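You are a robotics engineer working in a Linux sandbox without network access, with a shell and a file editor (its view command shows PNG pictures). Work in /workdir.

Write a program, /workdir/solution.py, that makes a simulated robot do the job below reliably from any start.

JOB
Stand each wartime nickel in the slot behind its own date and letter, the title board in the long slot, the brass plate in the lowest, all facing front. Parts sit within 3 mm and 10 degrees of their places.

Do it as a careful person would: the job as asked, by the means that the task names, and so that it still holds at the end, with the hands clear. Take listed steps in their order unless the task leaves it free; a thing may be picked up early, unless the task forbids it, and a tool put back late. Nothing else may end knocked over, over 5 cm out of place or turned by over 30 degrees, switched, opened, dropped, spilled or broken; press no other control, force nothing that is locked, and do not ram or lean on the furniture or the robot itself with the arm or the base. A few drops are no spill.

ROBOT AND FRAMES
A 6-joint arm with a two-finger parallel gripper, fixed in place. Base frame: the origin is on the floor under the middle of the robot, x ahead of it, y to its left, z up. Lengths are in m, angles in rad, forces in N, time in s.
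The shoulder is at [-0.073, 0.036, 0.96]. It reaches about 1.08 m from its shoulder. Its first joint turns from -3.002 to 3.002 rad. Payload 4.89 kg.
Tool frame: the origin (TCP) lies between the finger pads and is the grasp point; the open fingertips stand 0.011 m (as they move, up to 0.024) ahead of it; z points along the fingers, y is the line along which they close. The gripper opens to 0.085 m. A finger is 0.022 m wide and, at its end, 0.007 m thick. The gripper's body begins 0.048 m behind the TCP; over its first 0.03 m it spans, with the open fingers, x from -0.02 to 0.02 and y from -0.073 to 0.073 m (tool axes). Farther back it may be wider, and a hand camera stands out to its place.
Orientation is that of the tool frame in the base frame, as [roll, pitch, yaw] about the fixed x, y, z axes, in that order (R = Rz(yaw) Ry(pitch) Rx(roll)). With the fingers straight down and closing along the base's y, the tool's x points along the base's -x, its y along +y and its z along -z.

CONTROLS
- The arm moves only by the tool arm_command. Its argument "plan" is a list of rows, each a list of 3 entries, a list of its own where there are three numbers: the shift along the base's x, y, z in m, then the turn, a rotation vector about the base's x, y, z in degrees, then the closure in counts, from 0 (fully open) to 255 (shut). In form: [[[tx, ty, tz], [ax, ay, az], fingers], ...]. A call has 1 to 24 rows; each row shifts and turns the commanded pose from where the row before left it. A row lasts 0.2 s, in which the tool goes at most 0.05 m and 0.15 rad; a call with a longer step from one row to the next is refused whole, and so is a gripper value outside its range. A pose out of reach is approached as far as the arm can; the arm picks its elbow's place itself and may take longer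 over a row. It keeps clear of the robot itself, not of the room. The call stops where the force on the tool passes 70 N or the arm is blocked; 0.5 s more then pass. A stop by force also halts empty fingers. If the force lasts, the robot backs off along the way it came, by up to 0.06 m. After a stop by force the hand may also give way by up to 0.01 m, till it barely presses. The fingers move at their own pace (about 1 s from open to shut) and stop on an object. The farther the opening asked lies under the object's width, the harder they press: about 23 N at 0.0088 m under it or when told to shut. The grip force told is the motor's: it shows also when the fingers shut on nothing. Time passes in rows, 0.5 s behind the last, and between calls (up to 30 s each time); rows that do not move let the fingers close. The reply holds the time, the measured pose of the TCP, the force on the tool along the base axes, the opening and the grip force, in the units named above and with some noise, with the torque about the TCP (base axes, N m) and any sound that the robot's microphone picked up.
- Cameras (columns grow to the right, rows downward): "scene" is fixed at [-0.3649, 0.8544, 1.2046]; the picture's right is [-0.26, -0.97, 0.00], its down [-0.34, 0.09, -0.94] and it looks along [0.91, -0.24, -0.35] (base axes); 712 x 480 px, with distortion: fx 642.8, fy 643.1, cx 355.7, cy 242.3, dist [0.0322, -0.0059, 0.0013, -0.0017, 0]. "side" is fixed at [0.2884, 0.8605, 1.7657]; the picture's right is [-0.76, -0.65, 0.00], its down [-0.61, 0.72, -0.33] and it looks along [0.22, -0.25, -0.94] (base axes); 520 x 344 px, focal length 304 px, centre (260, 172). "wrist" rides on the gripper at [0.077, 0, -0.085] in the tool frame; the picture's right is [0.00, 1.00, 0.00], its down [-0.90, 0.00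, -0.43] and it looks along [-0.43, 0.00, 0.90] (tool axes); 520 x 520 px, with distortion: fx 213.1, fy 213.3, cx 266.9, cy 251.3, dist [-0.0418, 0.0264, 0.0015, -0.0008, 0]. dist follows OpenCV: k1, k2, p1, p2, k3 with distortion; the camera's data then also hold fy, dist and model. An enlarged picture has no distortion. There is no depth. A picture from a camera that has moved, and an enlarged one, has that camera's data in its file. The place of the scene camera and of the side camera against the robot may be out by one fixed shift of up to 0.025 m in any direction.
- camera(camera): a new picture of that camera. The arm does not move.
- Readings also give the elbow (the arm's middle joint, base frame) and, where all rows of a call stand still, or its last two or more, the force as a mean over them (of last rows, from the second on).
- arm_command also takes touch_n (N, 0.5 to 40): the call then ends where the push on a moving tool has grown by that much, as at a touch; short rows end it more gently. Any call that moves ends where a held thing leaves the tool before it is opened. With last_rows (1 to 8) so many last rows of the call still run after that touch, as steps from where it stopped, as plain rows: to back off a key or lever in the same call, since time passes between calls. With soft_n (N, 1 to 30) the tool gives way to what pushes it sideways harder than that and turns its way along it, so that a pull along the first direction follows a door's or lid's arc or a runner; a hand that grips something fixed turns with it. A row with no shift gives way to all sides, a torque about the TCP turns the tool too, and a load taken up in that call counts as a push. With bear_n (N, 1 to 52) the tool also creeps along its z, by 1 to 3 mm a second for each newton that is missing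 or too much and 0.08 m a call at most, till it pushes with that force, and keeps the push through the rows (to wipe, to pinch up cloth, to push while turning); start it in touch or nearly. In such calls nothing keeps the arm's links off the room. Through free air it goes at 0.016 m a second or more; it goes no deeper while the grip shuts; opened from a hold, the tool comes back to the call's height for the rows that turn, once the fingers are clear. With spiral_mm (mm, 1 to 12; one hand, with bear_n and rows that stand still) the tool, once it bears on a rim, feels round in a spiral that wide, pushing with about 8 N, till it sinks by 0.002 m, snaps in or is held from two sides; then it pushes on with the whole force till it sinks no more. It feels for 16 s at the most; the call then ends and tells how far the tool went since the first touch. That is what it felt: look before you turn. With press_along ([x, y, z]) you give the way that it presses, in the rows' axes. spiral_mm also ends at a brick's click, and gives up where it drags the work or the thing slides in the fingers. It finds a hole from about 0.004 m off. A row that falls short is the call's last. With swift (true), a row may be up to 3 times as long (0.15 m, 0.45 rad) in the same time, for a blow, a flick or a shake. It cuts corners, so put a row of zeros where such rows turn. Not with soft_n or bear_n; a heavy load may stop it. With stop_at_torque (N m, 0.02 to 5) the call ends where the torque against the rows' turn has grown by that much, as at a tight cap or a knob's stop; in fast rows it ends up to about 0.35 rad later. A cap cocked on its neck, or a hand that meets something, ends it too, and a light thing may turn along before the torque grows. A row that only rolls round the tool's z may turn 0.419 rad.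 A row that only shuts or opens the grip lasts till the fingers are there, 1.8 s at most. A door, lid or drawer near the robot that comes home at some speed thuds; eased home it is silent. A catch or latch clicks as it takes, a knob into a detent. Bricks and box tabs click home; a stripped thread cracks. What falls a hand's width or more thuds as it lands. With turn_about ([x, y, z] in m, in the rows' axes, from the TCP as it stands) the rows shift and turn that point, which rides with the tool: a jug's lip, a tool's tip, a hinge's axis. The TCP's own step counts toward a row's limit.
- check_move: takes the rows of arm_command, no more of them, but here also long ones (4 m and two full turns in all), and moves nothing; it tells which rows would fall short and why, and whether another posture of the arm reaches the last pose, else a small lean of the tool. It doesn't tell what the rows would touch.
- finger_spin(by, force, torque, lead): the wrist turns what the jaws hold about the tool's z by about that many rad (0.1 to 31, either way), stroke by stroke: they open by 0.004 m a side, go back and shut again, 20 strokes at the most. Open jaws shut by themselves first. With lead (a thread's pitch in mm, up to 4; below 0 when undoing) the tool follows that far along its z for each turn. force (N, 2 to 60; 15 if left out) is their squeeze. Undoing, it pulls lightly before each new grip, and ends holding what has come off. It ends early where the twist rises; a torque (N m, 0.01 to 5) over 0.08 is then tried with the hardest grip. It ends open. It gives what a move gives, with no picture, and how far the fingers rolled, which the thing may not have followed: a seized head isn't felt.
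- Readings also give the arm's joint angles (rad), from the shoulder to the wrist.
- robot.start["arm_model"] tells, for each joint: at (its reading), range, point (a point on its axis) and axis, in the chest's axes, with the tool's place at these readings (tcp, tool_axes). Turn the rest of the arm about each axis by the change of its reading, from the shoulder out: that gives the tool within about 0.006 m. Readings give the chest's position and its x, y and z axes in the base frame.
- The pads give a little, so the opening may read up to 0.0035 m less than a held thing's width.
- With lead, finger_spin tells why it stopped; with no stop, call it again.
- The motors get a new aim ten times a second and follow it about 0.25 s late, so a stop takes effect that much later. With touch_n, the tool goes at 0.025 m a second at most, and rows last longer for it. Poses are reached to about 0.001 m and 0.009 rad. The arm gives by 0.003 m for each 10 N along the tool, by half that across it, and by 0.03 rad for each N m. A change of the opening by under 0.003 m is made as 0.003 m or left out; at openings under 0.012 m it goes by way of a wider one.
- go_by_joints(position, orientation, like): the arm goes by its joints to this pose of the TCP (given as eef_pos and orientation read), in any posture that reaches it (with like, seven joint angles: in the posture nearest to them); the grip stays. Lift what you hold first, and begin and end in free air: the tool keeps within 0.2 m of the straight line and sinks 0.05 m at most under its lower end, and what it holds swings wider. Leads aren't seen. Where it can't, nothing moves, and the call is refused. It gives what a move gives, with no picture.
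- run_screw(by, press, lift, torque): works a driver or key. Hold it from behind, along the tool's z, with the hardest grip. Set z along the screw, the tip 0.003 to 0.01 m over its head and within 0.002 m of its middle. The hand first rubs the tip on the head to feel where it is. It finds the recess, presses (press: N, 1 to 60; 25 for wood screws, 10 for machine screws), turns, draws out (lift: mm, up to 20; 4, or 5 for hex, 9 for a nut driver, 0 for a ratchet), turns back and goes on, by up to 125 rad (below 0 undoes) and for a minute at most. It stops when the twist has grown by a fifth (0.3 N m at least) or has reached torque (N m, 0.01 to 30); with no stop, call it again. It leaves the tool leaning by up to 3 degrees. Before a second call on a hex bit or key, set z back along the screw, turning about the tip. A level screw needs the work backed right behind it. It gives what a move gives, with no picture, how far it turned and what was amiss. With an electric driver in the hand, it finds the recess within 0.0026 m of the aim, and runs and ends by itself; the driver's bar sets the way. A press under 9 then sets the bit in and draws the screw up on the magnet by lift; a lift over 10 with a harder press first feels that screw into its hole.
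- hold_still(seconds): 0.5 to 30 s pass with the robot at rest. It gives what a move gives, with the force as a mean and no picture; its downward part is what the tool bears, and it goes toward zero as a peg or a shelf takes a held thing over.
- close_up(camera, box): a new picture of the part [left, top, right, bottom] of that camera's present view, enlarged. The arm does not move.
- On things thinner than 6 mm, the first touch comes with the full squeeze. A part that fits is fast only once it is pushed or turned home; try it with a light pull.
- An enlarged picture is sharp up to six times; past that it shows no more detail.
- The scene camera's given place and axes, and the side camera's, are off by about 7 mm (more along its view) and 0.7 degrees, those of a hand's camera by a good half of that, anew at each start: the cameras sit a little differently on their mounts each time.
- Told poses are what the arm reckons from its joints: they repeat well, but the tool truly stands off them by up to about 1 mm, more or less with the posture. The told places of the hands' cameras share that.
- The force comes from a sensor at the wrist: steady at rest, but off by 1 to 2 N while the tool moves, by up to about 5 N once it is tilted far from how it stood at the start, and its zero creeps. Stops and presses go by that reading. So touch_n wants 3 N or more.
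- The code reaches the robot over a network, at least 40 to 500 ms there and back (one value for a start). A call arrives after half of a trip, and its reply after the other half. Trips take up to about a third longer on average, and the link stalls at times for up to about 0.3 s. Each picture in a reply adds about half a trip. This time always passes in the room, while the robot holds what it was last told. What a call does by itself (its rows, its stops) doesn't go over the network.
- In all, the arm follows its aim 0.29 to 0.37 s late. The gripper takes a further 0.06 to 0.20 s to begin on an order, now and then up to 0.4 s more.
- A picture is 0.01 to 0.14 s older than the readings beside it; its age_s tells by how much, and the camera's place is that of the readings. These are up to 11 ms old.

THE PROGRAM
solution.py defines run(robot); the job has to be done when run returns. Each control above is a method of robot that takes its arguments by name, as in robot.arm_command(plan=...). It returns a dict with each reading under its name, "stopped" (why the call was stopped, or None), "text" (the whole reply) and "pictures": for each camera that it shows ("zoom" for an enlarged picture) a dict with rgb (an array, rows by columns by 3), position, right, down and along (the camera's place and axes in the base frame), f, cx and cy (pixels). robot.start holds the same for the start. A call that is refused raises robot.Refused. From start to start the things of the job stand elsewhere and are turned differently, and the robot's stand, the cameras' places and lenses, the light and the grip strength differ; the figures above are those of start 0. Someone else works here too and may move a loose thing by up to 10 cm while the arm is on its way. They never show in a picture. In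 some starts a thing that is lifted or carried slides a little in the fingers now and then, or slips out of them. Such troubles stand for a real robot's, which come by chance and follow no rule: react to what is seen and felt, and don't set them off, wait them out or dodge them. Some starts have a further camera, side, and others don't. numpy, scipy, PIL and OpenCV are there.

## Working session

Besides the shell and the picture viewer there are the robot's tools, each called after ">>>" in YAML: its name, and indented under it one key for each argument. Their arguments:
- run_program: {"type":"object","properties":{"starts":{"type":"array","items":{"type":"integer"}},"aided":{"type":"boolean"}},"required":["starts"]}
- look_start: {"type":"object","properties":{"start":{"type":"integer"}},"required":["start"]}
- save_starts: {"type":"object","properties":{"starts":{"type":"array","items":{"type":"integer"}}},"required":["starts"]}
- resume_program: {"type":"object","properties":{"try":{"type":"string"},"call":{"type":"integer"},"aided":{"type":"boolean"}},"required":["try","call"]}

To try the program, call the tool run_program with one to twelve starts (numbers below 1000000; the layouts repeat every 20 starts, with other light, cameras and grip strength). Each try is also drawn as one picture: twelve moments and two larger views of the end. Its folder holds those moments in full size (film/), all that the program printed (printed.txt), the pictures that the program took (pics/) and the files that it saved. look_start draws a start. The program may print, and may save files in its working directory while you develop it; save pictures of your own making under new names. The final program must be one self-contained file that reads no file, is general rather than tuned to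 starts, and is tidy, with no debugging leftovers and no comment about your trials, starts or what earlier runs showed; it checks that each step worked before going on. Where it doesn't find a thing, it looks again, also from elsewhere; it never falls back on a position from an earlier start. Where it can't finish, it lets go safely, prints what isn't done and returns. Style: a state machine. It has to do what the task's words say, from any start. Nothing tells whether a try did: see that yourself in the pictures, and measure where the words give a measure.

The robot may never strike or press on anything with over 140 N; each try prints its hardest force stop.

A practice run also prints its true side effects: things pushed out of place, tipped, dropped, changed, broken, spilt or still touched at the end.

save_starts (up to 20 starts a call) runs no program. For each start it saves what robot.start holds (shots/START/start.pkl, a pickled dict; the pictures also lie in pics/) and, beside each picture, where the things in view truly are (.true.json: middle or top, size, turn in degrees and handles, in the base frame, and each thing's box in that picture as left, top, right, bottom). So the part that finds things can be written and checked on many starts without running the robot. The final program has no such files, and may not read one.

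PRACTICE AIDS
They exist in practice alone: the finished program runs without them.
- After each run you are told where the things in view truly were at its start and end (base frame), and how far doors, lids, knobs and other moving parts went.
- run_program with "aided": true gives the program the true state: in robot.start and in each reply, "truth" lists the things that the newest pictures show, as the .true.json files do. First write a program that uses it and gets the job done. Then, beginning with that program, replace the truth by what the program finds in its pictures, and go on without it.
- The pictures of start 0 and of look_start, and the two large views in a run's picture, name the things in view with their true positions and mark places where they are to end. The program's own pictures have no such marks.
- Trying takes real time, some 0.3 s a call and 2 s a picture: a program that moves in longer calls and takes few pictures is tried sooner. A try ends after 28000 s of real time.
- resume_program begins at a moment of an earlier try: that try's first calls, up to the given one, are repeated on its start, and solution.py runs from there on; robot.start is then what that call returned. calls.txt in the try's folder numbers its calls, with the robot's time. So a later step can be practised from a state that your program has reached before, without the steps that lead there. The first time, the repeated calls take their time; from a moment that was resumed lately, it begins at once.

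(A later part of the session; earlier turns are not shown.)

```bash
cd /workdir && cat src/f_job.py
```

```text
# ---------------------------------------------------------------- the job

MOST_STATES = 900
MOST_ATTEMPTS = 16
MOST_SEARCHES = 3
TOUCH = 5
STAND_OUTLINE = corners([0.26, 0.14, 0.04]) + [0, -0.012, 0.05]
AROUND = np.array([[-0.14, 0, 0.21], [-0.04, 0.11, 0.23], [0.06, 0, 0.23], [-0.04, -0.11, 0.23]])
# Shifts along and across a slot at which to feel for it; the first is on the wood in front of it.
FEELS_BY_FACES = [(0, -5.5), (0, 0), (2.5, 0), (-2.5, 0), (5, 0), (-5, 0), (0, 1.8), (0, -1.8),
                  (7.5, 0), (-7.5, 0)]
FEELS_BY_EDGES = [(0, -6), (0, 0), (0, 2), (0, -2), (0, 4), (0, -4), (0, 6), (2, 0), (-2, 0)]


class Job:
    """The state machine. Each state is a method that returns the next one, or None at the end."""

    def __init__(self, robot):
        self.robot = robot
        self.arm = Arm(robot)
        self.eye = Eye(self.arm)
        self.room = Room(self.arm.base[2] - 0.2)
        self.planners = {kind: Planner(self.arm, kind) for kind in (HOLDER, TITLE, PLATE)}
        self.chance = np.random.default_rng(0)
        self.part = None        # the part being dealt with
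        self.fresh = None       # the part that has just been sighted
        self.grasp = None
        self.in_hand = None     # the held part's frame in the tool's
        self.source = None      # the tool's pose on taking it
        self.target = None      # the frame at which it is to be set down
        self.misses = 0
        self.scans = 0
        self.inspected = False

    def run(self):
        state = self.find_stand
        for _ in range(MOST_STATES):
            state = self.step(state)
            if state is None:
                return
        if self.in_hand is not None:
            self.step(self.put_back)
        self.finish()

    def step(self, state):
        try:
            return state()
        except Slipped:
            return self.lose
        except self.robot.Refused:
            return self.regain

    # ------------------------------------------------------------ moving and looking

    def headroom(self, tools):
        """How far the tool must rise for the arm and its load to clear all that stands."""
        boxes = self.room.fixtures() + self.room.others()
        top = max(self.room.table + 0.1, *(carry(f, corners(size))[:, 2].max() for f, size in boxes))
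        points = hand_points(0.05)
        if self.in_hand is not None:
            points = np.vstack([points, carry(self.in_hand, corners(self.part.kind.size))])
        lowest = min(carry(tools, points)[..., 2].min(),
                     self.arm.links(tools)[..., 2].min() - LINK_RADIUS)
        return max(top + 18 * MM - lowest, 0)

    def aloft(self, tool):
        return shifted(tool, UP * self.headroom(tool))

    def cross_to(self, goal, rest=2):
        """Goes up and across until the tool is over the goal, clear of all that stands."""
        start, over = self.aloft(self.arm.aim), self.aloft(goal)
        extra = UP * self.headroom(np.array(self.arm.path(start, over, 0.05)))
        route = [shifted(start, extra)] * 2 if distance(start, self.arm.aim) > 3 * MM else []
        return self.arm.move(*route, shifted(over, extra), over, rest=rest)

    def come_down_on(self, goal):
        """Goes over the goal and down to it, feeling its way. Tells whether it got there."""
        return (self.cross_to(goal, rest=1)
                and self.arm.move(self.aloft(goal), goal, step=0.012, touch=TOUCH))

    def view_from(self, place, points, like=None):
        self.cross_to(self.eye.vantage(place, points, self.arm.aim if like is None else like))
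        return self.eye.look(points)

    def view_of_face(self, frame, kind, also=(), side=0.0):
        """A view of a part that stands at the frame, and of some more points."""
        outline = np.vstack([carry(frame, corners(kind.size + [0.03, 0.02, 0.01])), *also])
        offset = (turn(UP * side) @ frame)[:3, 1] * -0.115 + UP * 0.185
        return self.view_from(frame[:3, 3] + offset * (1.35 if kind is TITLE else 1), outline)

    def scan_views(self):
        """Wide views of the table, first of where the stand was or the fixed camera looks."""
        scene, stand = self.robot.start["pictures"]["scene"], self.room.stand
        aim = scene["position"] + scene["along"] * 1.15 if stand is None else stand[:3, 3]
        for side in np.array([0, 30, -30, 60, -60, 90, -90]) + self.chance.normal(0, 4, 7):
            angle = np.clip(bearing(aim - self.arm.base) + side * DEG, -2.6, 2.6)
            spot = self.arm.base * [1, 1, 0] + heading(angle) * 0.74 + UP * self.room.table
            area = carry(upright(spot, angle), corners([0.42, 0.5, 0]))
            yield self.view_from(spot - 0.1 * heading(angle) + 0.42 * UP, area,
                                 tool_pose(spot, angle + math.pi))

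    def resight_stand(self, toward=(0, 0, 0), like=None):
        """Looks at the stand from its front, or else for it. Gives the view, or None."""
        for retry in range(3):
            stand = self.room.stand
            place = np.array(toward) * [0.5, 0.2, 0] + [0, -0.04, 0.3 + 0.03 * retry]
            view = self.view_from(carry(stand, place), carry(stand, STAND_OUTLINE), like)
            if self.room.note_stand(view, True):
                if distance(stand, self.room.stand) < 15 * MM:
                    return view
            elif not any(self.room.note_stand(wide, True) for wide in self.scan_views()):
                break
            like = None
        return None

    # ------------------------------------------------------------ finding things

    def find_stand(self):
        self.scans += 1
        for view in self.scan_views() if self.scans <= MOST_SEARCHES else []:
            for rise in (0, 0.035, -0.035):
                found = self.room.spot_stand(view, self.room.table + rise, LOOSE)
                if found:
                    self.room.stand = found[0]
                    return self.calibrate
        return self.find_stand if self.scans < MOST_SEARCHES else self.finish

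    def calibrate(self):
        """Fits the camera's mount and the stand's frame to views from several sides."""
        room, groups = self.room, []
        stances = ((0, -28), (-80, 0), (-140, 10), (0, 12), (80, -20), (140, 0))
        for yaw, tilt in stances * 2:
            middle = carry(room.stand, LABELS.mean(axis=0))
            tool = tool_pose(middle, bearing(self.arm.base - middle) + yaw * DEG)
            tool = tool @ turn([0, tilt * DEG, 0]) @ pose(-CAMERA[:3, 3] + [0.035, 0, -0.25])
            self.cross_to(self.arm.drawn_in(tool, 10 * MM))
            view = self.eye.look(carry(room.stand, STAND_OUTLINE))
            found = (track(view, room.stand, room.labels, LOOSE, 10 * MM, 8)
                     or room.spot_stand(view, room.stand[2, 3], LOOSE))
            if found:
                groups.append(found[1])
                if self.fit_mount(sum(groups, []), found[0]) > 0.9:
                    groups = groups[-1:]
                    self.fit_mount(groups[0], found[0])
            if len(groups) == len(stances):
                break
        if len(groups) < 3:
            return self.find_stand
        views = [group[0].view for group in groups]
        scores = sum(np.array([date_scores(view, room.stand @ label.place, label.size[0], "dark")
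                               for label in room.labels]) for view in views)
        dates = [DATES[k] for k in linear_sum_assignment(-scores)[1]]
        room.labels = [label_print(k, date) for k, date in enumerate(dates)]
        for label, date in zip(LABELS, dates):
            room.named[date].mouth = label + LABEL_TO_SLOT
        self.fit_mount(sight_all(views, room.stand, room.labels, 2 * MM), room.stand)
        room.table = room.stand[2, 3]
        return self.survey

    def fit_mount(self, sightings, prior):
        """Sets the mount and the stand's frame; gives the worst view's error in pixels."""
        views = {s.view for s in sightings}
        spread = np.r_[[5 * MM] * 3, [0.6 * DEG] * 3, LOOSE]

        def misfit(change):
            for view in views:
                view.set_mount(change[:6] * spread[:6])
            frame = nudged(prior, change[6:] * spread[6:])
            return np.concatenate([s.misfit(frame) / 0.3 for s in sightings] + [change])
        change = least_squares(misfit, np.zeros(12), loss="soft_l1", f_scale=2.0).x
        misfit(change)
        self.eye.mount = change[:6] * spread[:6]
        self.room.stand = nudged(prior, change[6:] * spread[6:])
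        return max(np.median([np.abs(s.misfit(self.room.stand)).mean()
                              for s in sightings if s.view is view]) for view in views)

    def survey_spots(self):
        """Frames to look at from the front: beside the stand, and around the parts found there."""
        room, seen = self.room, []
        middle = bearing(room.stand[:3, 3] - self.arm.base)
        for radius, side in ((0.77, 25), (0.84, 38), (0.66, 32), (0.84, 14), (0.74, 55)):
            for angle in middle + (np.array([side, -side]) + self.chance.normal(0, 1.5, 2)) * DEG:
                spot = self.arm.base * [1, 1, 0] + heading(angle) * radius + UP * (room.table + 0.04)
                yield upright(spot, angle - math.pi / 2)
            for _ in range(2):
                found = [part.pose for part in room.parts if part.pose is not None and not part.moved]
                if found:
                    seen.append(max(found, key=lambda frame: min(
                        [1 / (1 + distance(frame, room.stand))] + [distance(frame, s) for s in seen])))
                    yield seen[-1]

    def survey(self):
        """Looks over the trays until each part that has not been handled yet is found."""
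        def missing():
            return [part for part in self.room.parts if part.pose is None and not part.moved]
        for spot in self.survey_spots():
            if not missing():
                break
            outward = self.arm.outward(spot[:3, 3])
            like = tool_pose(spot[:3, 3], bearing(-outward), np.cross(outward, UP) * 0.5)
            area = carry(spot, corners([0.32, 0.27, 0]))
            self.room.note_standing(self.view_from(carry(spot, [0, -0.23, 0.26]), area, like))
        for part in missing():
            part.searches += 1
        return self.choose

    def search(self):
        """Looks for a part around where it was last, from several sides."""
        part, room = self.part, self.room
        part.mislay()
        part.searches += 1
        last = part.last[:3, 3]
        spots = [last, part.rest[:3, 3]] + [last + 0.14 * heading(k * math.tau / 6) for k in range(6)]
        done = []
        for spot in spots:
            spot = np.array([*spot[:2], room.table + 0.025])
            if all(np.linalg.norm(spot - other) > 0.06 for other in done):
                done.append(spot)
                found = self.locate(part, spot)
                if found and np.linalg.norm((found[0][:3, 3] - spot)[:2]) > 0.07:
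                    found = self.locate(part, np.array([*found[0][:2, 3], spot[2]]))
                if found:
                    self.fresh = room.note_part(part, *found)
                    break
        return self.choose

    def locate(self, part, spot):
        """The part's frame near that spot and the views that show its lettering; or None."""
        axes = upright(spot, bearing(spot - self.arm.base))
        area = carry(axes, corners([0.2, 0.2, 0.04]) * (1.35 if part.kind is TITLE else 1))
        places = carry(axes, AROUND + self.chance.normal(0, 8 * MM, AROUND.shape))
        views = [self.view_from(place, area) for place in places]
        return self.room.by_lettering(views, part) or self.room.by_outline(views, part, spot)

    # ------------------------------------------------------------ choosing

    def plan(self, part, last=False):
        """The next move for a part as (cost, grasp, target), now or once all others are placed."""
        room, planner = self.room, self.planners[part.kind]
        others = room.others(part, seated=last)
        obstacles = room.fixtures() + others
        if self.in_hand is not None:
            take = np.where([grasp is self.grasp for grasp in planner.grasps], 0, np.inf)
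        else:
            take = planner.stance(part.pose, obstacles, True,
                                  [grasp not in part.barred for grasp in planner.grasps])
        targets = [room.seat_of(part)]
        cost, grasp, first = planner.first_move(take, targets, obstacles)
        if cost > REGRASP_COST + 7:
            targets += room.stopovers(part, others, self.arm.base)
            cost, grasp, first = planner.first_move(take, targets, obstacles)
        return cost, grasp, targets[first]

    def urgency(self, part, cost):
        """How much harder the part would be to place later on. Front rows go first."""
        if part.berth is not None:
            return math.inf
        return min(self.plan(part, last=True)[0], 50) - cost - 10 * part.mouth[1]

    def choose(self):
        room = self.room
        todo = [part for part in room.parts if not part.placed
                and part.attempts < MOST_ATTEMPTS and part.searches < MOST_SEARCHES]
        if not todo:
            return self.finish if self.inspected else self.inspect
        for self.part in todo:
            if self.part.pose is None:
                return self.survey if self.part.last is None else self.search
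        free = [part for part in todo if not room.covered(part, room.seat_of(part), room.others(part))]
        clear = [part for part in free if not room.covered(part, part.pose, room.others(part))]
        for group, kind in itertools.product((clear, free), (HOLDER, TITLE, PLATE)):
            costs = {part: self.plan(part)[0] for part in group if part.kind is kind}
            ready = [part for part, cost in costs.items() if cost < math.inf]
            if ready:
                self.part = max(ready, key=lambda part: len(ready) > 1 and self.urgency(part, costs[part]))
                return self.sight_part
        self.part = min(todo, key=lambda part: part.attempts)
        self.part.attempts += 4
        self.part.barred.clear()
        return self.search

    # ------------------------------------------------------------ one part

    def sight_part(self):
        part, room = self.part, self.room
        if part is self.fresh:
            return self.take
        if part.moved:
            return self.search if part.berth is None else self.verify
        for side in (0, 30 * DEG):
            view = self.view_of_face(part.pose, part.kind, side=side)
            prior = shifted(part.pose, UP * (room.standing_height(part.kind) - part.pose[2, 3]))
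            found = track(view, prior, part.prints, STANDING, 6 * MM)
            if found and (part.kind is not HOLDER or read_holder(view, found[0]) == part.name):
                room.note_rest(part, found[0])
                return self.take
        part.attempts += 1
        for other in room.parts:
            if not other.moved:
                other.mislay()
        return self.survey

    def take(self):
        part, arm = self.part, self.arm
        part.attempts += 1
        self.fresh, self.inspected, self.misses = None, False, 0
        cost, grasp, _ = self.plan(part)
        if cost == math.inf:
            return self.choose
        frame = self.planners[part.kind].leant(part.pose, grasp)
        goal = frame @ grasp.tool
        before = goal @ pose([0, 0, -part.kind.overlap - 8 * MM])
        tip = [0, 0, fingertip(grasp.width)]
        arm.set_opening(grasp.wide)
        if not self.come_down_on(before):
            part.barred.append(grasp)
            return self.sight_part
        arm.settle(before, tip)
        if arm.move(shifted(arm.aim, (goal - before)[:3, 3]), step=4 * MM, rest=1, touch=TOUCH):
            arm.settle(goal, tip)
        if distance(arm.tool, goal) > 2.5 * MM or not arm.grip(grasp.width):
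            part.barred.append(grasp)
            arm.open(grasp.wide)
            arm.move(before, step=0.01)
            return self.sight_part
        self.grasp, self.source, self.in_hand = grasp, arm.tool, inverse(grasp.tool)
        self.in_hand[[0, 2], 3] = (inverse(arm.tool) @ frame)[[0, 2], 3]
        part.mislay()
        part.moved = True
        return self.lift

    def lift(self):
        self.arm.move(shifted(self.arm.aim, UP * (self.part.kind.rest_height + 5 * MM)),
                      step=6 * MM, rest=0)
        return self.sight_slot

    def sight_slot(self):
        """Sights the stand with the part in hand, and settles on the slot to put it in."""
        cost, _, self.target = self.plan(self.part)
        if cost < math.inf and self.room.in_stand(self.target):
            stand = self.room.stand
            if not self.resight_stand(carry(inverse(stand), self.target[:3, 3]), self.goal()):
                return self.put_back
            self.target = self.room.stand @ inverse(stand) @ self.target
            if distance(stand, self.room.stand) > 3 * MM:
                cost, _, self.target = self.plan(self.part)
        if cost == math.inf:
            return self.put_back
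        return self.insert if self.room.in_stand(self.target) else self.lay_down

    def goal(self, along=0, across=0):
        """The tool's pose with the part at its target, shifted along and across the slot."""
        frame = self.planners[self.part.kind].leant(self.target, self.grasp)
        shift = self.room.stand[:3, :2] @ [along * MM, across * MM]
        return shifted(frame @ inverse(self.in_hand), shift)

    def push(self, goal, force):
        """Lowers the part on the goal and presses. Gives by how much it stays too high."""
        arm, depth = self.arm, self.part.kind.slot_depth
        foot = carry(inverse(goal), carry(goal, self.in_hand[:3, 3])
                     - UP * (np.abs(self.target[2, :3]) @ self.part.kind.size) / 2)
        arm.settle(shifted(goal, UP * (arm.aim - goal)[2, 3]), foot)
        arm.move(shifted(arm.aim, UP * ((goal - arm.aim)[2, 3] + depth + 3 * MM)),
                 step=3 * MM, rest=0, touch=TOUCH)
        arm.press(force)
        return (arm.tool - goal)[2, 3]

    def draw_out(self, goal, height):
        """Lifts the part until it is that high over the goal, and goes there."""
        over = shifted(goal, UP * height)
        self.arm.move(shifted(self.arm.aim, UP * (over - self.arm.aim)[2, 3]), over, step=5 * MM)

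    def insert(self):
        depth, goal = self.part.kind.slot_depth, self.goal()
        arrived = self.come_down_on(shifted(goal, UP * (depth + HOVER)))
        gap = self.push(goal, self.grasp.force) if arrived else (self.arm.tool - goal)[2, 3]
        if -3 * MM < gap < 2.5 * MM:
            return self.release
        self.misses += 1
        self.draw_out(goal, max(gap, 0) + depth + 3 * MM)
        if self.misses == 1:
            return self.sight_slot
        return self.feel_about if 0 < gap < depth + 2 * HOVER else self.put_back

    def feel_about(self):
        """Finds the slot by touch, for a part that has slid in the fingers."""
        depth, heights = self.part.kind.slot_depth, {}
        clear = (self.arm.aim - self.goal())[2, 3]
        for feel in FEELS_BY_FACES if self.grasp.by_faces else FEELS_BY_EDGES:
            self.draw_out(self.goal(*feel), clear)
            heights[feel] = self.push(self.goal(*feel), self.grasp.force * (1 if heights else 1.6))
            deepest, rim = min(heights, key=heights.get), max(heights.values())
            if rim - heights[deepest] > 0.45 * depth:
                if deepest != feel:
                    self.draw_out(self.goal(*deepest), clear)
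                    self.push(self.goal(*deepest), self.grasp.force)
                return self.release
        self.draw_out(self.goal(), clear)
        return self.put_back

    def let_go(self):
        self.arm.open(self.grasp.narrow)
        self.in_hand = None
        self.arm.move(self.arm.aim @ pose([0, 0, -self.part.kind.overlap - 8 * MM]), step=0.012, rest=0)

    def release(self):
        self.part.pose, self.part.berth = self.target, inverse(self.room.stand) @ self.target
        self.part.barred.clear()
        self.let_go()
        return self.verify

    def set_down(self, goal, height):
        if self.come_down_on(shifted(goal, UP * height)):
            self.arm.press(4)
        self.part.last = self.arm.tool @ self.in_hand
        self.let_go()
        return self.search

    def lay_down(self):
        """Leaves the held part on a tray, to be taken anew."""
        self.part.barred.clear()
        return self.set_down(self.goal(), 4 * MM)

    def put_back(self):
        """Sets the held part down where it was taken from."""
        self.part.barred.append(self.grasp)
        self.part.attempts += 2
        return self.set_down(self.source, self.part.kind.rest_height + HOVER)

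    def verify(self):
        """Checks that the part stands down in the slot, and which way round."""
        part, room = self.part, self.room
        for side in (0, 25 * DEG):
            labels = carry(room.stand, LABELS)
            nearest = labels[np.argsort(np.linalg.norm(labels - part.pose[:3, 3], axis=1))[:4]]
            also = (nearest[:, None] + corners([0.05, 0.05, 0])).reshape(-1, 3)
            view = self.view_of_face(part.pose, part.kind, also, side)
            stand_seen = room.note_stand(view, False)
            if room.note_slotted(view, part):
                self.fresh = part
                return self.choose
            if not stand_seen:
                self.resight_stand()
        part.mislay()
        return self.choose

    # ------------------------------------------------------------ troubles and the end

    def lose(self):
        """The part has slipped out: it is to be looked for under the hand."""
        self.part.mislay()
        self.part.last, self.in_hand = self.arm.tool @ self.in_hand, None
        return self.choose

    def regain(self):
        """After a refused call: takes new readings and goes on from where the arm is."""
        self.arm.read(self.robot.hold_still(seconds=0.5))
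        self.arm.aim = self.arm.tool
        if self.in_hand is not None:
            return self.put_back
        return self.choose if self.room.parts[0].mouth is not None else self.find_stand

    def inspect(self):
        """Checks once more that all the placed parts still stand as they should."""
        self.inspected = True
        view = self.resight_stand([0, -0.5, 0])
        for self.part in [part for part in self.room.parts if part.placed]:
            if not (view and self.room.note_slotted(view, self.part)):
                self.verify()
        return self.choose

    def finish(self):
        self.arm.move(shifted(self.aloft(self.arm.aim), UP * 0.03))
        missing = [part.name for part in self.room.parts if not part.placed]
        print("Not done: " + ", ".join(missing) if missing else "All parts stand in their slots.")


def run(robot):
    Job(robot).run()
```

```bash
cd /workdir && cat src/zz_dev.py dev/lg.py; cat build.py
```

```text
# ======== DEV HOOK (not in final) ========
import pickle as _pk, traceback as _tb, time as _time
np.set_printoptions(precision=1, suppress=True, linewidth=200)
_T0 = _time.time(); _LOG = []; _F = open("dev.txt", "w") if __name__ != "solution" else None
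def dbg(*a): print(*a, file=_F, flush=True)
class _Spy:
    def __init__(s, r): s.r = r; s.start = r.start; s.Refused = r.Refused; s.n = 0; s.truth = {}; s.last = r.start; s.job = None; s.state = ""; s.t = 0
    def __getattr__(s, name):
        def call(**kw):
            if s.n > 1300 or _time.time() - _T0 > 2400: raise SystemError("dev budget spent")
            try: rep = getattr(s.r, name)(**kw)
            except s.r.Refused as e: dbg("   REFUSED", s.n, str(e)[:300]); s.n += 1; raise
            s.n += 1
            if "time" in rep: s.last = rep; s.t = rep["time"]
            if rep.get("stopped") and "as much as was asked" not in rep["stopped"]: dbg("   STOP", s.n, s.state, rep["stopped"][:110], np.array(rep["eef_pos"]) * 1000, rep["force"])
            for line in rep["text"].split("\n"):
                if any(k in line for k in ("sound", "heard", "short")): dbg("   TEXT", s.n, line[:160])
            if rep.get("pictures"):
                j = s.job; s.things = rep.get("truth"); r = j.room
                pic = dict(list(rep["pictures"].values())[0]); pic["rgb"] = cv2.imencode(".jpg", pic["rgb"], [1, 97])[1]
                _LOG.append(dict(n=s.n, pic=pic, state=s.state, tool=j.arm.tool, mount=j.eye.mount, stand=r.stand, table=r.table, part=j.part and j.part.name,
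                                 parts={p.name: {k: getattr(p, k) for k in ("pose", "rest", "last", "berth", "shade", "moved", "placed", "mouth")} for p in r.parts},
                                 in_hand=j.in_hand, truth=rep.get("truth"), opening=j.arm.opening))
            return rep
        return call
def _near(spy, frame, key):
    T = [t for t in (getattr(spy, "things", None) or []) if key in t["name"]]
    if not T or frame is None: return ""
    t = min(T, key=lambda t: np.linalg.norm(np.array(t["centre"]) - frame[:3, 3]))
    e = (frame[:3, 3] - t["centre"]) @ frame[:3, :3] * 1000
    return f"err{e} yaw{(bearing(frame[:, 0]) / DEG - t['yaw'] + 180) % 360 - 180:.1f} tilt{math.degrees(math.acos(min(1, frame[2, 2]))):.0f}/{t['tilt']}"
_KEY = lambda p: "holder" if p.kind is HOLDER else p.name
def run(robot):
    spy = _Spy(robot); job = Job(spy); spy.job = job; room = job.room
    push0 = job.push
    def push(goal, force):
        gap = push0(goal, force); d = inverse(job.target) @ job.arm.tool @ job.in_hand
        dbg(f"    push {force:.0f}N gap {gap * 1000:.1f} at{d[:3, 3] * 1000} rot{turn_between(np.eye(4), d) / DEG}", spy.last["force"], spy.last["moment"]); return gap
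    job.push = push
    fo0 = fit_outline
    def fo(*a):
        F, sc = fo0(*a); dbg(f"    outline {sc:.2f} {F[:3, 3] * 1000}"); return F, sc
    globals()["fit_outline"] = fo
    np0 = room.note_part
    def npart(part, frame, views):
        q = np0(part, frame, views); d = inverse(room.seat_of(q)) @ frame
        dbg(f"    noted {q.name} placed={q.placed} seen{len(views)}", f"{d[:3, 3] * 1000} {turn_between(np.eye(4), d) / DEG}" if room.in_stand(frame) else f"at{frame[:3, 3] * 1000} up{-frame[2, 1]:.2f}", _near(spy, frame, _KEY(q))); return q
    room.note_part = npart
    state = globals().get("_first", lambda j: j.find_stand)(job)
    try:
        for _ in range(500):
            if not state: break
            name = spy.state = state.__name__; t0 = _time.process_time(); n0 = spy.n
            state = job.step(state); p = job.part; extra = ""
            if name in ("calibrate",): extra = f"mount{job.eye.mount * 1000} table {room.table:.4f}"
            if name in ("calibrate", "sight_slot", "find_stand") and room.stand is not None: extra += " " + _near(spy, room.stand @ pose([0, 0, .035]), "stand") + f" {room.stand[:3, 3] * 1000} {bearing(room.stand[:, 0]) / DEG:.2f}"
            if name == "survey": extra = "missing " + str([q.name for q in room.parts if q.pose is None and not q.placed])
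            if name == "choose" and p: extra = p.name
            if name == "sight_part": extra = _near(spy, p.pose, _KEY(p))
            if name == "take" and job.in_hand is not None: g = job.grasp; extra = f"{'F' if g.by_faces else 'E' if g.force == 12 else 'C'} cost={g.cost:.1f} z={g.tool[:3, 2]} tilt={math.degrees(math.acos(min(1, -job.arm.tool[2, 2]))):.0f} spare={job.arm.posture(job.arm.tool)[0] * 1000:.0f} w={job.arm.opening}"
            if name not in ("lift", "release", "choose") or state.__name__ not in ("sight_slot", "verify", "sight_part"):
                dbg(f"[{n0}-{spy.n} t{spy.t:.0f} c{_time.process_time() - t0:.1f}] {name} {p.name if p else ''} {extra}")
    except Exception:
        dbg(_tb.format_exc()); raise
    finally:
        _pk.dump(_LOG, open("log.pkl", "wb"))
import sys,pickle,cv2,numpy as np
def load(run):
    L=pickle.load(open(f'/workdir/runs/{run}/log.pkl','rb'))
    for l in L: l['pic']['rgb']=cv2.imdecode(l['pic']['rgb'],1)
    return L
def sheet(ims,nc,sz,tags=None,out='/workdir/m.png',gamma=.7):
    o=[]
    for k,im in enumerate(ims):
        im=cv2.resize((255*(im/255.)**gamma).astype(np.uint8),(sz,int(sz*im.shape[0]/im.shape[1])),interpolation=cv2.INTER_AREA)
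        if tags: cv2.putText(im,tags[k],(3,14),0,.5,(0,255,0))
        o.append(im)
    while len(o)%nc: o.append(o[0]*0)
    cv2.imwrite(out,np.vstack([np.hstack(o[i:i+nc]) for i in range(0,len(o),nc)])[...,::-1])
if __name__=='__main__':
    L=load(sys.argv[1]); sel=[l for l in L if eval(sys.argv[2],dict(l))]
    sheet([l['pic']['rgb'] for l in sel],int(sys.argv[3]),int(sys.argv[4]),[f"{l['n']} {l['state']} {l['part']}" for l in sel]); print(len(sel),sel[0]['pic']['rgb'].shape,[round(l['pic']['f']) for l in sel])
import sys,glob,textwrap
dev=len(sys.argv)>1
src=''.join(open(f).read() for f in sorted(glob.glob('/workdir/src/*.py')) if dev or 'zz_' not in f)
src=src.replace('@SHEET@','\n'.join(textwrap.wrap(open('/workdir/dev/sheet.txt').read(),100)))
if len(sys.argv)>2: src+='\n'+open(sys.argv[2]).read()
open('/workdir/solution.py','w').write(src)
```

```bash
cd /workdir && cut -c1-230 runs/012_start6/dev.txt
```

```text
[0-2 t5 c1.4] find_stand   err[ 2.8 -3.4  6. ] yaw-0.1 tilt0/1 [631.2 684.2 767. ] -155.05
[2-14 t35 c3.8] calibrate  mount[ 0.3  0.1  3.8  1.1 -5.7 -3.9] table 0.7616 err[ 1.6 -1.6  0.6] yaw0.1 tilt0/1 [633.  682.9 761.6] -154.92
[14-22 t62 c8.1] survey  missing []
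[22-24 t70 c0.2] sight_part 1945 D err[-1.4 -2.9  1.3] yaw-0.1 tilt0/0
[24-36 t92 c0.2] take 1945 D F cost=0.0 z=[ 0.  0. -1.] tilt=0 spare=142 w=0.0063
[37-40 t103 c0.5] sight_slot 1945 D  err[ 1.7 -1.5  0.9] yaw0.1 tilt0/1 [633.1 682.7 761.9] -154.93
    push 12N gap 0.3 at[-1.3  0.7  0.3] rot[-0.3  0.5  0.1] [0.7, 1.0, 11.9] [0.04, 0.17, 0.03]
[40-48 t120 c0.1] insert 1945 D 
    noted 1945 D placed=True seen1 [ 0.4  0.  -0.3] [-0.2  0.   0. ] err[ 2.  -2.3  0.6] yaw0.1 tilt0/1
[50-52 t127 c0.4] verify 1945 D 
[52-54 t137 c0.2] sight_part 1945 P err[-1.6 -2.   1.4] yaw-0.3 tilt0/0
[54-61 t155 c0.2] take 1945 P F cost=0.0 z=[-0.1  0.  -1. ] tilt=8 spare=133 w=0.0063
[62-65 t165 c0.4] sight_slot 1945 P  err[ 1.5 -1.9  0.9] yaw0.1 tilt0/1 [633.  683.1 761.9] -154.93
    push 12N gap 0.1 at[-1.2  0.1  0.1] rot[-0.2  0.2 -0.4] [-0.3, -1.6, 11.8] [0.07, 0.12, 0.05]
[65-71 t181 c0.1] insert 1945 P 
    noted 1945 P placed=True seen1 [ 0.2 -0.  -1.1] [-0.2  0.3 -0.2] err[ 2.2 -1.  -1. ] yaw-0.1 tilt1/1
[73-76 t191 c0.3] verify 1945 P 
[76-80 t206 c0.2] sight_part 1945 S err[-1.3 -2.5  1.4] yaw-0.4 tilt0/0
[80-92 t230 c0.2] take 1945 S F cost=0.0 z=[ 0.  0. -1.] tilt=0 spare=47 w=0.0063
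[93-96 t239 c0.4] sight_slot 1945 S  err[ 1.5 -2.   0.6] yaw0.1 tilt0/1 [633.  683.2 761.6] -154.93
    push 12N gap 0.3 at[-1.3  0.5  0.3] rot[0.3 0.1 0. ] [2.4, 0.3, 10.1] [0.13, 0.02, 0.02]
[96-104 t257 c0.1] insert 1945 S 
    noted 1945 S placed=True seen1 [ 0.  -0.1 -1.2] [-0.2  0.2  0.1] err[ 2.2 -1.4 -1.1] yaw0.2 tilt1/1
[106-108 t264 c0.3] verify 1945 S 
[108-110 t269 c0.1] sight_part 1942 P err[-1.7 -2.1  1.3] yaw-0.4 tilt0/0
[110-111 t273 c0.1] take 1942 P 
[111-113 t276 c0.2] sight_part 1942 P err[-1.5 -2.2  1.4] yaw-0.7 tilt0/0
[113-125 t298 c0.2] take 1942 P F cost=0.3 z=[-0.4  0.  -0.9] tilt=23 spare=88 w=0.0063
[126-129 t309 c0.3] sight_slot 1942 P  err[ 1.6 -1.6  0.8] yaw0.1 tilt0/1 [633.1 682.8 761.8] -154.92
    push 12N gap 0.5 at[-1.2 -0.4  0.6] rot[0.  0.7 0.2] [-0.3, -1.9, 10.5] [0.07, 0.29, 0.09]
[129-137 t329 c0.1] insert 1942 P 
    noted 1942 P placed=True seen1 [-0.6 -0.1 -1.8] [0.1 0.4 0.2] err[ 1.2 -1.2 -1.5] yaw0.3 tilt1/1
[139-142 t340 c0.6] verify 1942 P 
[142-144 t345 c0.2] sight_part 1942 S err[-0.9 -1.9  1.4] yaw-0.3 tilt0/0
[144-157 t373 c0.4] take 1942 S F cost=0.0 z=[-0.3  0.  -1. ] tilt=15 spare=139 w=0.0063
[158-161 t384 c0.7] sight_slot 1942 S  err[ 1.5 -1.6  0.9] yaw0.1 tilt0/1 [633.1 682.9 761.9] -154.94
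    push 12N gap 0.4 at[-1.2  0.6  0.4] rot[-0.  -0.2 -0.1] [-0.3, -1.0, 12.5] [-0.01, 0.22, 0.05]
[161-167 t402 c0.2] insert 1942 S 
    noted 1942 S placed=True seen1 [ 0.4  0.  -0.5] [-0.2 -0.1 -0.1] err[ 2.2 -1.2  0.2] yaw-0.0 tilt0/1
[169-172 t413 c0.5] verify 1942 S 
[172-174 t419 c0.3] sight_part 1943 P err[-1.6 -1.3  1.4] yaw0.0 tilt0/0
[174-180 t440 c0.3] take 1943 P F cost=0.0 z=[ 0.  0. -1.] tilt=0 spare=156 w=0.0063
[181-184 t449 c0.3] sight_slot 1943 P  err[ 1.7 -1.8  0.8] yaw0.0 tilt0/1 [632.9 682.9 761.8] -154.96
    push 12N gap 0.0 at[-0.9 -0.1  0. ] rot[ 0.3 -0.3 -0.1] [0.1, 0.2, 12.3] [0.07, 0.07, 0.03]
[184-189 t465 c0.1] insert 1943 P 
    noted 1943 P placed=True seen1 [ 0.4 -0.1 -1.1] [-0.2  0.1 -0.2] err[ 2.3 -0.5 -1. ] yaw-0.1 tilt0/1
[191-194 t477 c0.6] verify 1943 P 
[194-196 t482 c0.2] sight_part 1943 D err[-1.3 -2.5  1.4] yaw-0.4 tilt0/0
[196-207 t504 c0.1] take 1943 D F cost=0.0 z=[-0.1  0.  -1. ] tilt=8 spare=25 w=0.0063
[208-211 t514 c0.5] sight_slot 1943 D  err[ 1.5 -1.6  0.9] yaw0.0 tilt0/1 [633.2 682.9 761.9] -154.96
    push 12N gap -0.1 at[-1.6  0.3 -0.1] rot[ 0.2  0.1 -0.1] [-1.1, -1.9, 12.4] [0.02, 0.06, 0.01]
[211-216 t530 c0.1] insert 1943 D 
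    noted 1943 D placed=True seen1 [-0.  -0.1 -0.9] [-0.2  0.2  0. ] err[ 2.2 -1.1  0.2] yaw0.1 tilt1/1
[218-220 t536 c0.3] verify 1943 D 
[220-222 t540 c0.1] sight_part 1943 S err[-1.5 -2.2  1.4] yaw-0.1 tilt0/0
[222-232 t562 c0.2] take 1943 S F cost=0.0 z=[-0.4  0.  -0.9] tilt=22 spare=125 w=0.0063
[233-236 t573 c0.5] sight_slot 1943 S  err[ 1.5 -1.7  0.8] yaw0.1 tilt0/1 [633.2 683.  761.8] -154.92
    push 12N gap 0.7 at[-1.5  0.4  0.7] rot[-0.2 -0.  -0. ] [0.3, -1.1, 12.7] [0.05, 0.32, 0.09]
[236-244 t593 c0.1] insert 1943 S 
    noted 1943 S placed=True seen1 [ 0.1 -0.1 -0.9] [-0.2  0.  -0.1] err[ 1.4 -1.5 -0.6] yaw-0.0 tilt0/1
[246-249 t604 c0.4] verify 1943 S 
[249-251 t609 c0.2] sight_part 1944 P err[-1.4 -1.4  1.4] yaw0.1 tilt0/0
[251-264 t638 c0.2] take 1944 P F cost=0.0 z=[-0.1  0.  -1. ] tilt=7 spare=87 w=0.0063
[265-268 t648 c0.4] sight_slot 1944 P  err[ 1.6 -1.7  0.8] yaw0.1 tilt0/1 [633.  682.9 761.8] -154.92
    push 12N gap 0.4 at[-1.  -0.1  0.4] rot[ 0.  -0.2 -0.2] [-0.6, -0.8, 12.7] [0.02, 0.1, 0.04]
[268-273 t664 c0.1] insert 1944 P 
    noted 1944 P placed=True seen1 [ 0.4 -0.1 -1.1] [-0.1  0.1 -0.1] err[ 2.2 -0.7 -0.2] yaw-0.1 tilt0/1
[275-278 t674 c0.4] verify 1944 P 
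[278-282 t688 c0.2] sight_part 1944 D err[-1.8 -2.7  1.4] yaw-0.2 tilt0/0
[282-291 t709 c0.2] take 1944 D F cost=0.0 z=[ 0.  0. -1.] tilt=1 spare=58 w=0.0063
[292-295 t719 c0.3] sight_slot 1944 D  err[ 1.5 -1.5  0.6] yaw0.1 tilt0/1 [633.2 682.8 761.6] -154.91
    push 12N gap 0.4 at[-1.3  0.3  0.4] rot[ 0.2 -0.2  0.3] [-1.1, -0.8, 12.3] [0.0, 0.16, 0.03]
[295-303 t738 c0.1] insert 1944 D 
    noted 1944 D placed=True seen1 [ 0.5  0.  -0.2] [-0.2 -0.1  0.1] err[ 1.8 -1.   0. ] yaw0.2 tilt0/1
[305-308 t749 c0.4] verify 1944 D 
[308-312 t763 c0.2] sight_part 1944 S err[-1.2 -1.8  1.4] yaw-0.0 tilt0/0
[312-323 t790 c0.2] take 1944 S F cost=0.0 z=[ 0.  0. -1.] tilt=0 spare=163 w=0.0063
[324-327 t800 c0.3] sight_slot 1944 S  err[ 1.5 -1.5  0.8] yaw0.1 tilt0/1 [633.2 682.8 761.8] -154.93
    push 12N gap 0.0 at[-1.1  0.2 -0. ] rot[-0.1  0.1 -0.3] [-1.0, -1.1, 11.2] [0.0, 0.06, 0.02]
[327-335 t818 c0.1] insert 1944 S 
    noted 1944 S placed=True seen1 [-0.  -0.  -1.1] [-0.1  0.3 -0.1] err[ 1.6 -1.5 -0.1] yaw-0.0 tilt1/1
[337-339 t825 c0.5] verify 1944 S 
[339-341 t830 c0.2] sight_part title board err[-1.9 -0.5 -0.9] yaw0.3 tilt0/0
[341-352 t850 c0.1] take title board F cost=0.0 z=[ 0.  0. -1.] tilt=1 spare=21 w=0.0061
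[353-356 t860 c0.5] sight_slot title board  err[ 1.5 -1.9  0.7] yaw0.1 tilt0/1 [633.1 683.1 761.7] -154.93
    push 12N gap 6.2 at[-6.5  0.1  6.2] rot[-0.  -0.5 -0. ] [2.4, -0.3, 9.8] [-0.02, 0.17, 0.04]
[356-364 t880 c0.1] insert title board 
[364-366 t884 c0.2] sight_slot title board  err[ 1.6 -1.8  0.8] yaw0.1 tilt0/1 [633.  683.  761.8] -154.91
    push 12N gap 6.7 at[-0.3  0.1  6.7] rot[0.2 0.1 0.1] [1.2, 0.0, 11.7] [0.1, -0.12, -0.01]
[366-373 t902 c0.1] insert title board 
    push 19N gap 15.1 at[ -0.3 -11.3  15.1] rot[-0.6  0.8 -0.5] [0.3, -0.5, 18.0] [0.06, -0.04, -0.02]
    push 12N gap 5.1 at[-1.8  0.1  5.1] rot[-0.1 -1.5  0.1] [2.6, 0.7, 11.0] [-0.01, 0.19, 0.03]
[373-387 t925 c0.1] feel_about title board 
[389-393 t934 c0.8] verify title board 
[393-393 t934 c0.0] choose title board title board
    outline 0.43 [668.9 605.7 865.8]
    noted title board placed=False seen1 [-0.1 -0.7  8.9] [-0.6 -6.   0.7] err[ 0.8 -1.8 -1. ] yaw0.8 tilt6/6
[393-401 t949 c4.3] search title board 
[401-401 t949 c0.0] sight_part title board err[ 0.8 -1.8 -1. ] yaw0.8 tilt6/6
[401-412 t976 c0.1] take title board F cost=0.0 z=[-0.1  0.  -1. ] tilt=2 spare=52 w=0.0061
[413-415 t982 c0.4] sight_slot title board  err[ 1.5 -1.8  0.8] yaw0.1 tilt0/1 [633.  683.1 761.8] -154.90
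    push 12N gap 4.1 at[-4.2  0.4  4.1] rot[ 0.1 -0.8 -0.1] [-3.2, -2.1, 6.8] [0.04, -0.15, 0.04]
[415-424 t1003 c0.1] insert title board 
[424-426 t1007 c0.3] sight_slot title board  err[ 1.6 -1.9  0.9] yaw0.1 tilt0/1 [633.  683.1 761.9] -154.91
    push 12N gap 6.8 at[-1.7  0.4  6.8] rot[-0.4 -1.1  0. ] [0.1, 0.2, 11.3] [0.14, 0.02, 0.03]
[426-434 t1027 c0.1] insert title board 
    push 19N gap 15.6 at[-0.5 -9.  15.6] rot[0.  0.5 0.1] [0.7, 0.1, 18.3] [0.15, -0.01, 0.05]
    push 12N gap -2.6 at[-1.1  0.5 -2.6] rot[-0.  -0.4 -0.2] [0.8, 0.6, 10.8] [0.14, 0.11, 0.09]
[434-448 t1050 c0.1] feel_about title board 
    noted title board placed=True seen1 [-0.4  0.2 -1.3] [-0.3 -0.2 -0.3] err[ 2.2 -0.7 -2.1] yaw-0.2 tilt0/1
[450-452 t1056 c0.2] verify title board 
[452-454 t1060 c0.1] sight_part brass plate err[-0.8 -2.8  1.2] yaw-0.5 tilt0/0
[454-464 t1083 c0.1] take brass plate F cost=4.6 z=[-0.1  0.  -1. ] tilt=8 spare=16 w=0.004
[465-468 t1093 c0.4] sight_slot brass plate  err[ 2.  -0.8  0.7] yaw0.1 tilt0/1 [633.1 683.  761.7] -154.91
    push 12N gap 0.1 at[-0.8 -0.4  0.4] rot[-0.   0.6 -0.4] [1.6, -0.2, 11.0] [0.07, 0.09, 0.03]
[468-476 t1114 c0.1] insert brass plate 
[478-482 t1122 c0.6] verify brass plate 
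[482-482 t1122 c0.0] choose brass plate brass plate
    outline 0.72 [595.8 762.9 782.9]
    noted brass plate placed=False seen0 [-0.6 -0.6  1.4] [-2.9 -0.3 -0.5] err[ 1.6 -1.9  1.8] yaw-0.3 tilt3/1
[482-490 t1138 c3.5] search brass plate 
[490-490 t1138 c0.0] sight_part brass plate err[ 1.6 -1.9  1.8] yaw-0.3 tilt3/1
[490-499 t1166 c0.1] take brass plate E cost=0.0 z=[ 0.  -0.3 -1. ] tilt=18 spare=29 w=0.0699
[500-503 t1176 c0.2] sight_slot brass plate  err[ 2.2 -0.9  0.7] yaw0.1 tilt0/1 [632.8 682.9 761.6] -154.90
    push 12N gap 0.9 at[-1.2 -1.   0.9] rot[-0.6  0.1  0.2] [-1.5, 0.4, 11.6] [0.12, 0.06, -0.01]
[503-512 t1201 c0.1] insert brass plate 
[514-518 t1212 c0.5] verify brass plate 
[518-518 t1212 c0.0] choose brass plate brass plate
    outline 0.12 [513.4 903.2 764.8]
    outline 0.53 [365.9 872.5 774.1]
    noted brass plate placed=False seen0 at[365.9 872.5 774.1] up-0.05 err[236.1  98.8  24.8] yaw-72.7 tilt9/1
[518-534 t1245 c9.6] search brass plate 
[534-534 t1245 c0.0] sight_part brass plate err[236.1  98.8  24.8] yaw-72.7 tilt9/1
[534-546 t1279 c2.8] take brass plate 
[546-546 t1279 c0.0] sight_part brass plate err[236.1  98.8  24.8] yaw-72.7 tilt9/1
    outline 0.53 [361.8 880.  772. ]
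    noted brass plate placed=False seen0 at[361.8 880.  772. ] up-0.04 err[ 232.9   67.1 -105.2] yaw-67.3 tilt22/1
[546-558 t1310 c4.3] search brass plate 
[558-558 t1310 c0.0] sight_part brass plate err[ 232.9   67.1 -105.2] yaw-67.3 tilt22/1
[558-565 t1333 c0.1] take brass plate 
[565-565 t1333 c0.0] sight_part brass plate err[ 232.9   67.1 -105.2] yaw-67.3 tilt22/1
    outline 0.55 [370.2 882.4 765. ]
    noted brass plate placed=False seen0 at[370.2 882.4 765. ] up0.17 err[197.8  69.4 150.7] yaw-75.9 tilt39/1
[565-576 t1362 c2.1] search brass plate 
[576-576 t1362 c0.0] sight_part brass plate err[197.8  69.4 150.7] yaw-75.9 tilt39/1
[576-590 t1394 c1.2] take brass plate 
[590-590 t1394 c0.0] sight_part brass plate err[197.8  69.4 150.7] yaw-75.9 tilt39/1
    outline 0.55 [369.1 880.8 761.9]
    noted brass plate placed=False seen0 at[369.1 880.8 761.9] up0.21 err[243.1  88.1   0.6] yaw-72.0 tilt12/1
[590-599 t1413 c3.4] search brass plate 
[599-599 t1413 c2.8] choose brass plate brass plate
    outline 0.53 [365.7 872.7 773.9]
    noted brass plate placed=False seen0 at[365.7 872.7 773.9] up-0.06 err[237.1  98.4  19.8] yaw-72.6 tilt9/1
[599-607 t1430 c3.3] search brass plate 
[607-607 t1430 c0.0] sight_part brass plate err[237.1  98.4  19.8] yaw-72.6 tilt9/1
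[607-621 t1464 c1.9] take brass plate 
[621-621 t1464 c0.0] sight_part brass plate err[237.1  98.4  19.8] yaw-72.6 tilt9/1
    outline 0.53 [372.9 880.7 769.6]
    noted brass plate placed=False seen0 at[372.9 880.7 769.6] up0.33 err[235.3  59.8  77.1] yaw-71.7 tilt25/1
[621-629 t1477 c3.6] search brass plate 
[629-629 t1477 c3.7] choose brass plate brass plate
    outline 0.53 [367.1 882.7 763.4]
    noted brass plate placed=False seen0 at[367.1 882.7 763.4] up0.13 err[209.4  52.3 147. ] yaw-69.6 tilt38/1
[629-638 t1503 c2.4] search brass plate 
[638-638 t1503 c0.0] sight_part brass plate err[209.4  52.3 147. ] yaw-69.6 tilt38/1
[638-653 t1540 c1.2] take brass plate 
[653-653 t1540 c0.0] sight_part brass plate err[209.4  52.3 147. ] yaw-69.6 tilt38/1
    outline 0.52 [368.2 873.7 774. ]
    noted brass plate placed=False seen0 at[368.2 873.7 774. ] up-0.07 err[209.2 114.8  91.5] yaw-75.8 tilt28/1
[653-661 t1553 c2.4] search brass plate 
[661-661 t1553 c0.0] sight_part brass plate err[209.2 114.8  91.5] yaw-75.8 tilt28/1
[661-675 t1585 c1.3] take brass plate 
[675-675 t1585 c0.0] sight_part brass plate err[209.2 114.8  91.5] yaw-75.8 tilt28/1
    outline 0.52 [368.1 876.3 765. ]
    noted brass plate placed=False seen0 at[368.1 876.3 765. ] up-0.05 err[239.2  91.7  24.1] yaw-72.0 tilt11/1
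[675-683 t1597 c1.9] search brass plate 
[683-683 t1597 c0.0] choose brass plate brass plate
    noted 1942 P placed=True seen1 [-0.4 -0.1 -2. ] [0.1 0.3 0.2] err[ 1.6 -1.3 -1.8] yaw0.3 tilt1/1
    noted 1942 S placed=True seen1 [ 0.1  0.  -0.8] [-0.2 -0.1 -0.1] err[ 2.1 -1.4 -0. ] yaw0.0 tilt0/1
    noted 1943 P placed=True seen1 [ 0.4 -0.  -2.2] [-0.1  0.1 -0.1] err[ 1.9 -0.3 -1.7] yaw-0.0 tilt1/1
    noted 1943 D placed=True seen1 [ 0.6 -0.  -1.5] [-0.  -0.  -0.1] err[ 2.9 -1.  -0.5] yaw-0.0 tilt0/1
    noted 1943 S placed=True seen1 [-0.1 -0.  -1.1] [-0.2 -0.1 -0.1] err[ 1.9 -0.6 -0.8] yaw-0.0 tilt0/1
    noted 1944 P placed=True seen1 [-0.1 -0.  -1.5] [-0.1  0.2 -0.1] err[ 1.9 -0.8 -0.7] yaw0.0 tilt1/1
    noted 1944 D placed=True seen1 [ 0.3  0.  -0.4] [-0.1 -0.2  0.1] err[ 2.3 -1.1 -0. ] yaw0.2 tilt0/1
    noted 1944 S placed=True seen1 [ 0.5 -0.  -1.1] [-0.1  0.3 -0.1] err[ 2.3 -1.3 -0. ] yaw0.0 tilt1/1
    noted 1945 P placed=True seen1 [-0.1  0.  -1. ] [-0.1  0.1 -0.1] err[ 2.2 -0.8 -0.9] yaw-0.0 tilt0/1
    noted 1945 D placed=True seen1 [ 0.3  0.  -0.3] [-0.1 -0.1  0. ] err[ 2.4 -1.   0.3] yaw0.1 tilt0/1
    noted 1945 S placed=True seen1 [ 0.4  0.  -0.8] [-0.1  0.   0.1] err[ 1.6 -0.9 -0.6] yaw0.2 tilt0/1
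    noted title board placed=True seen1 [-0.5  0.1 -1.1] [-0.1 -0.  -0.1] err[ 1.7 -0.5 -2. ] yaw0.0 tilt0/1
[683-687 t1604 c0.6] inspect title board 
[687-687 t1604 c0.0] choose title board title board
[687-688 t1606 c0.0] finish title board 
```

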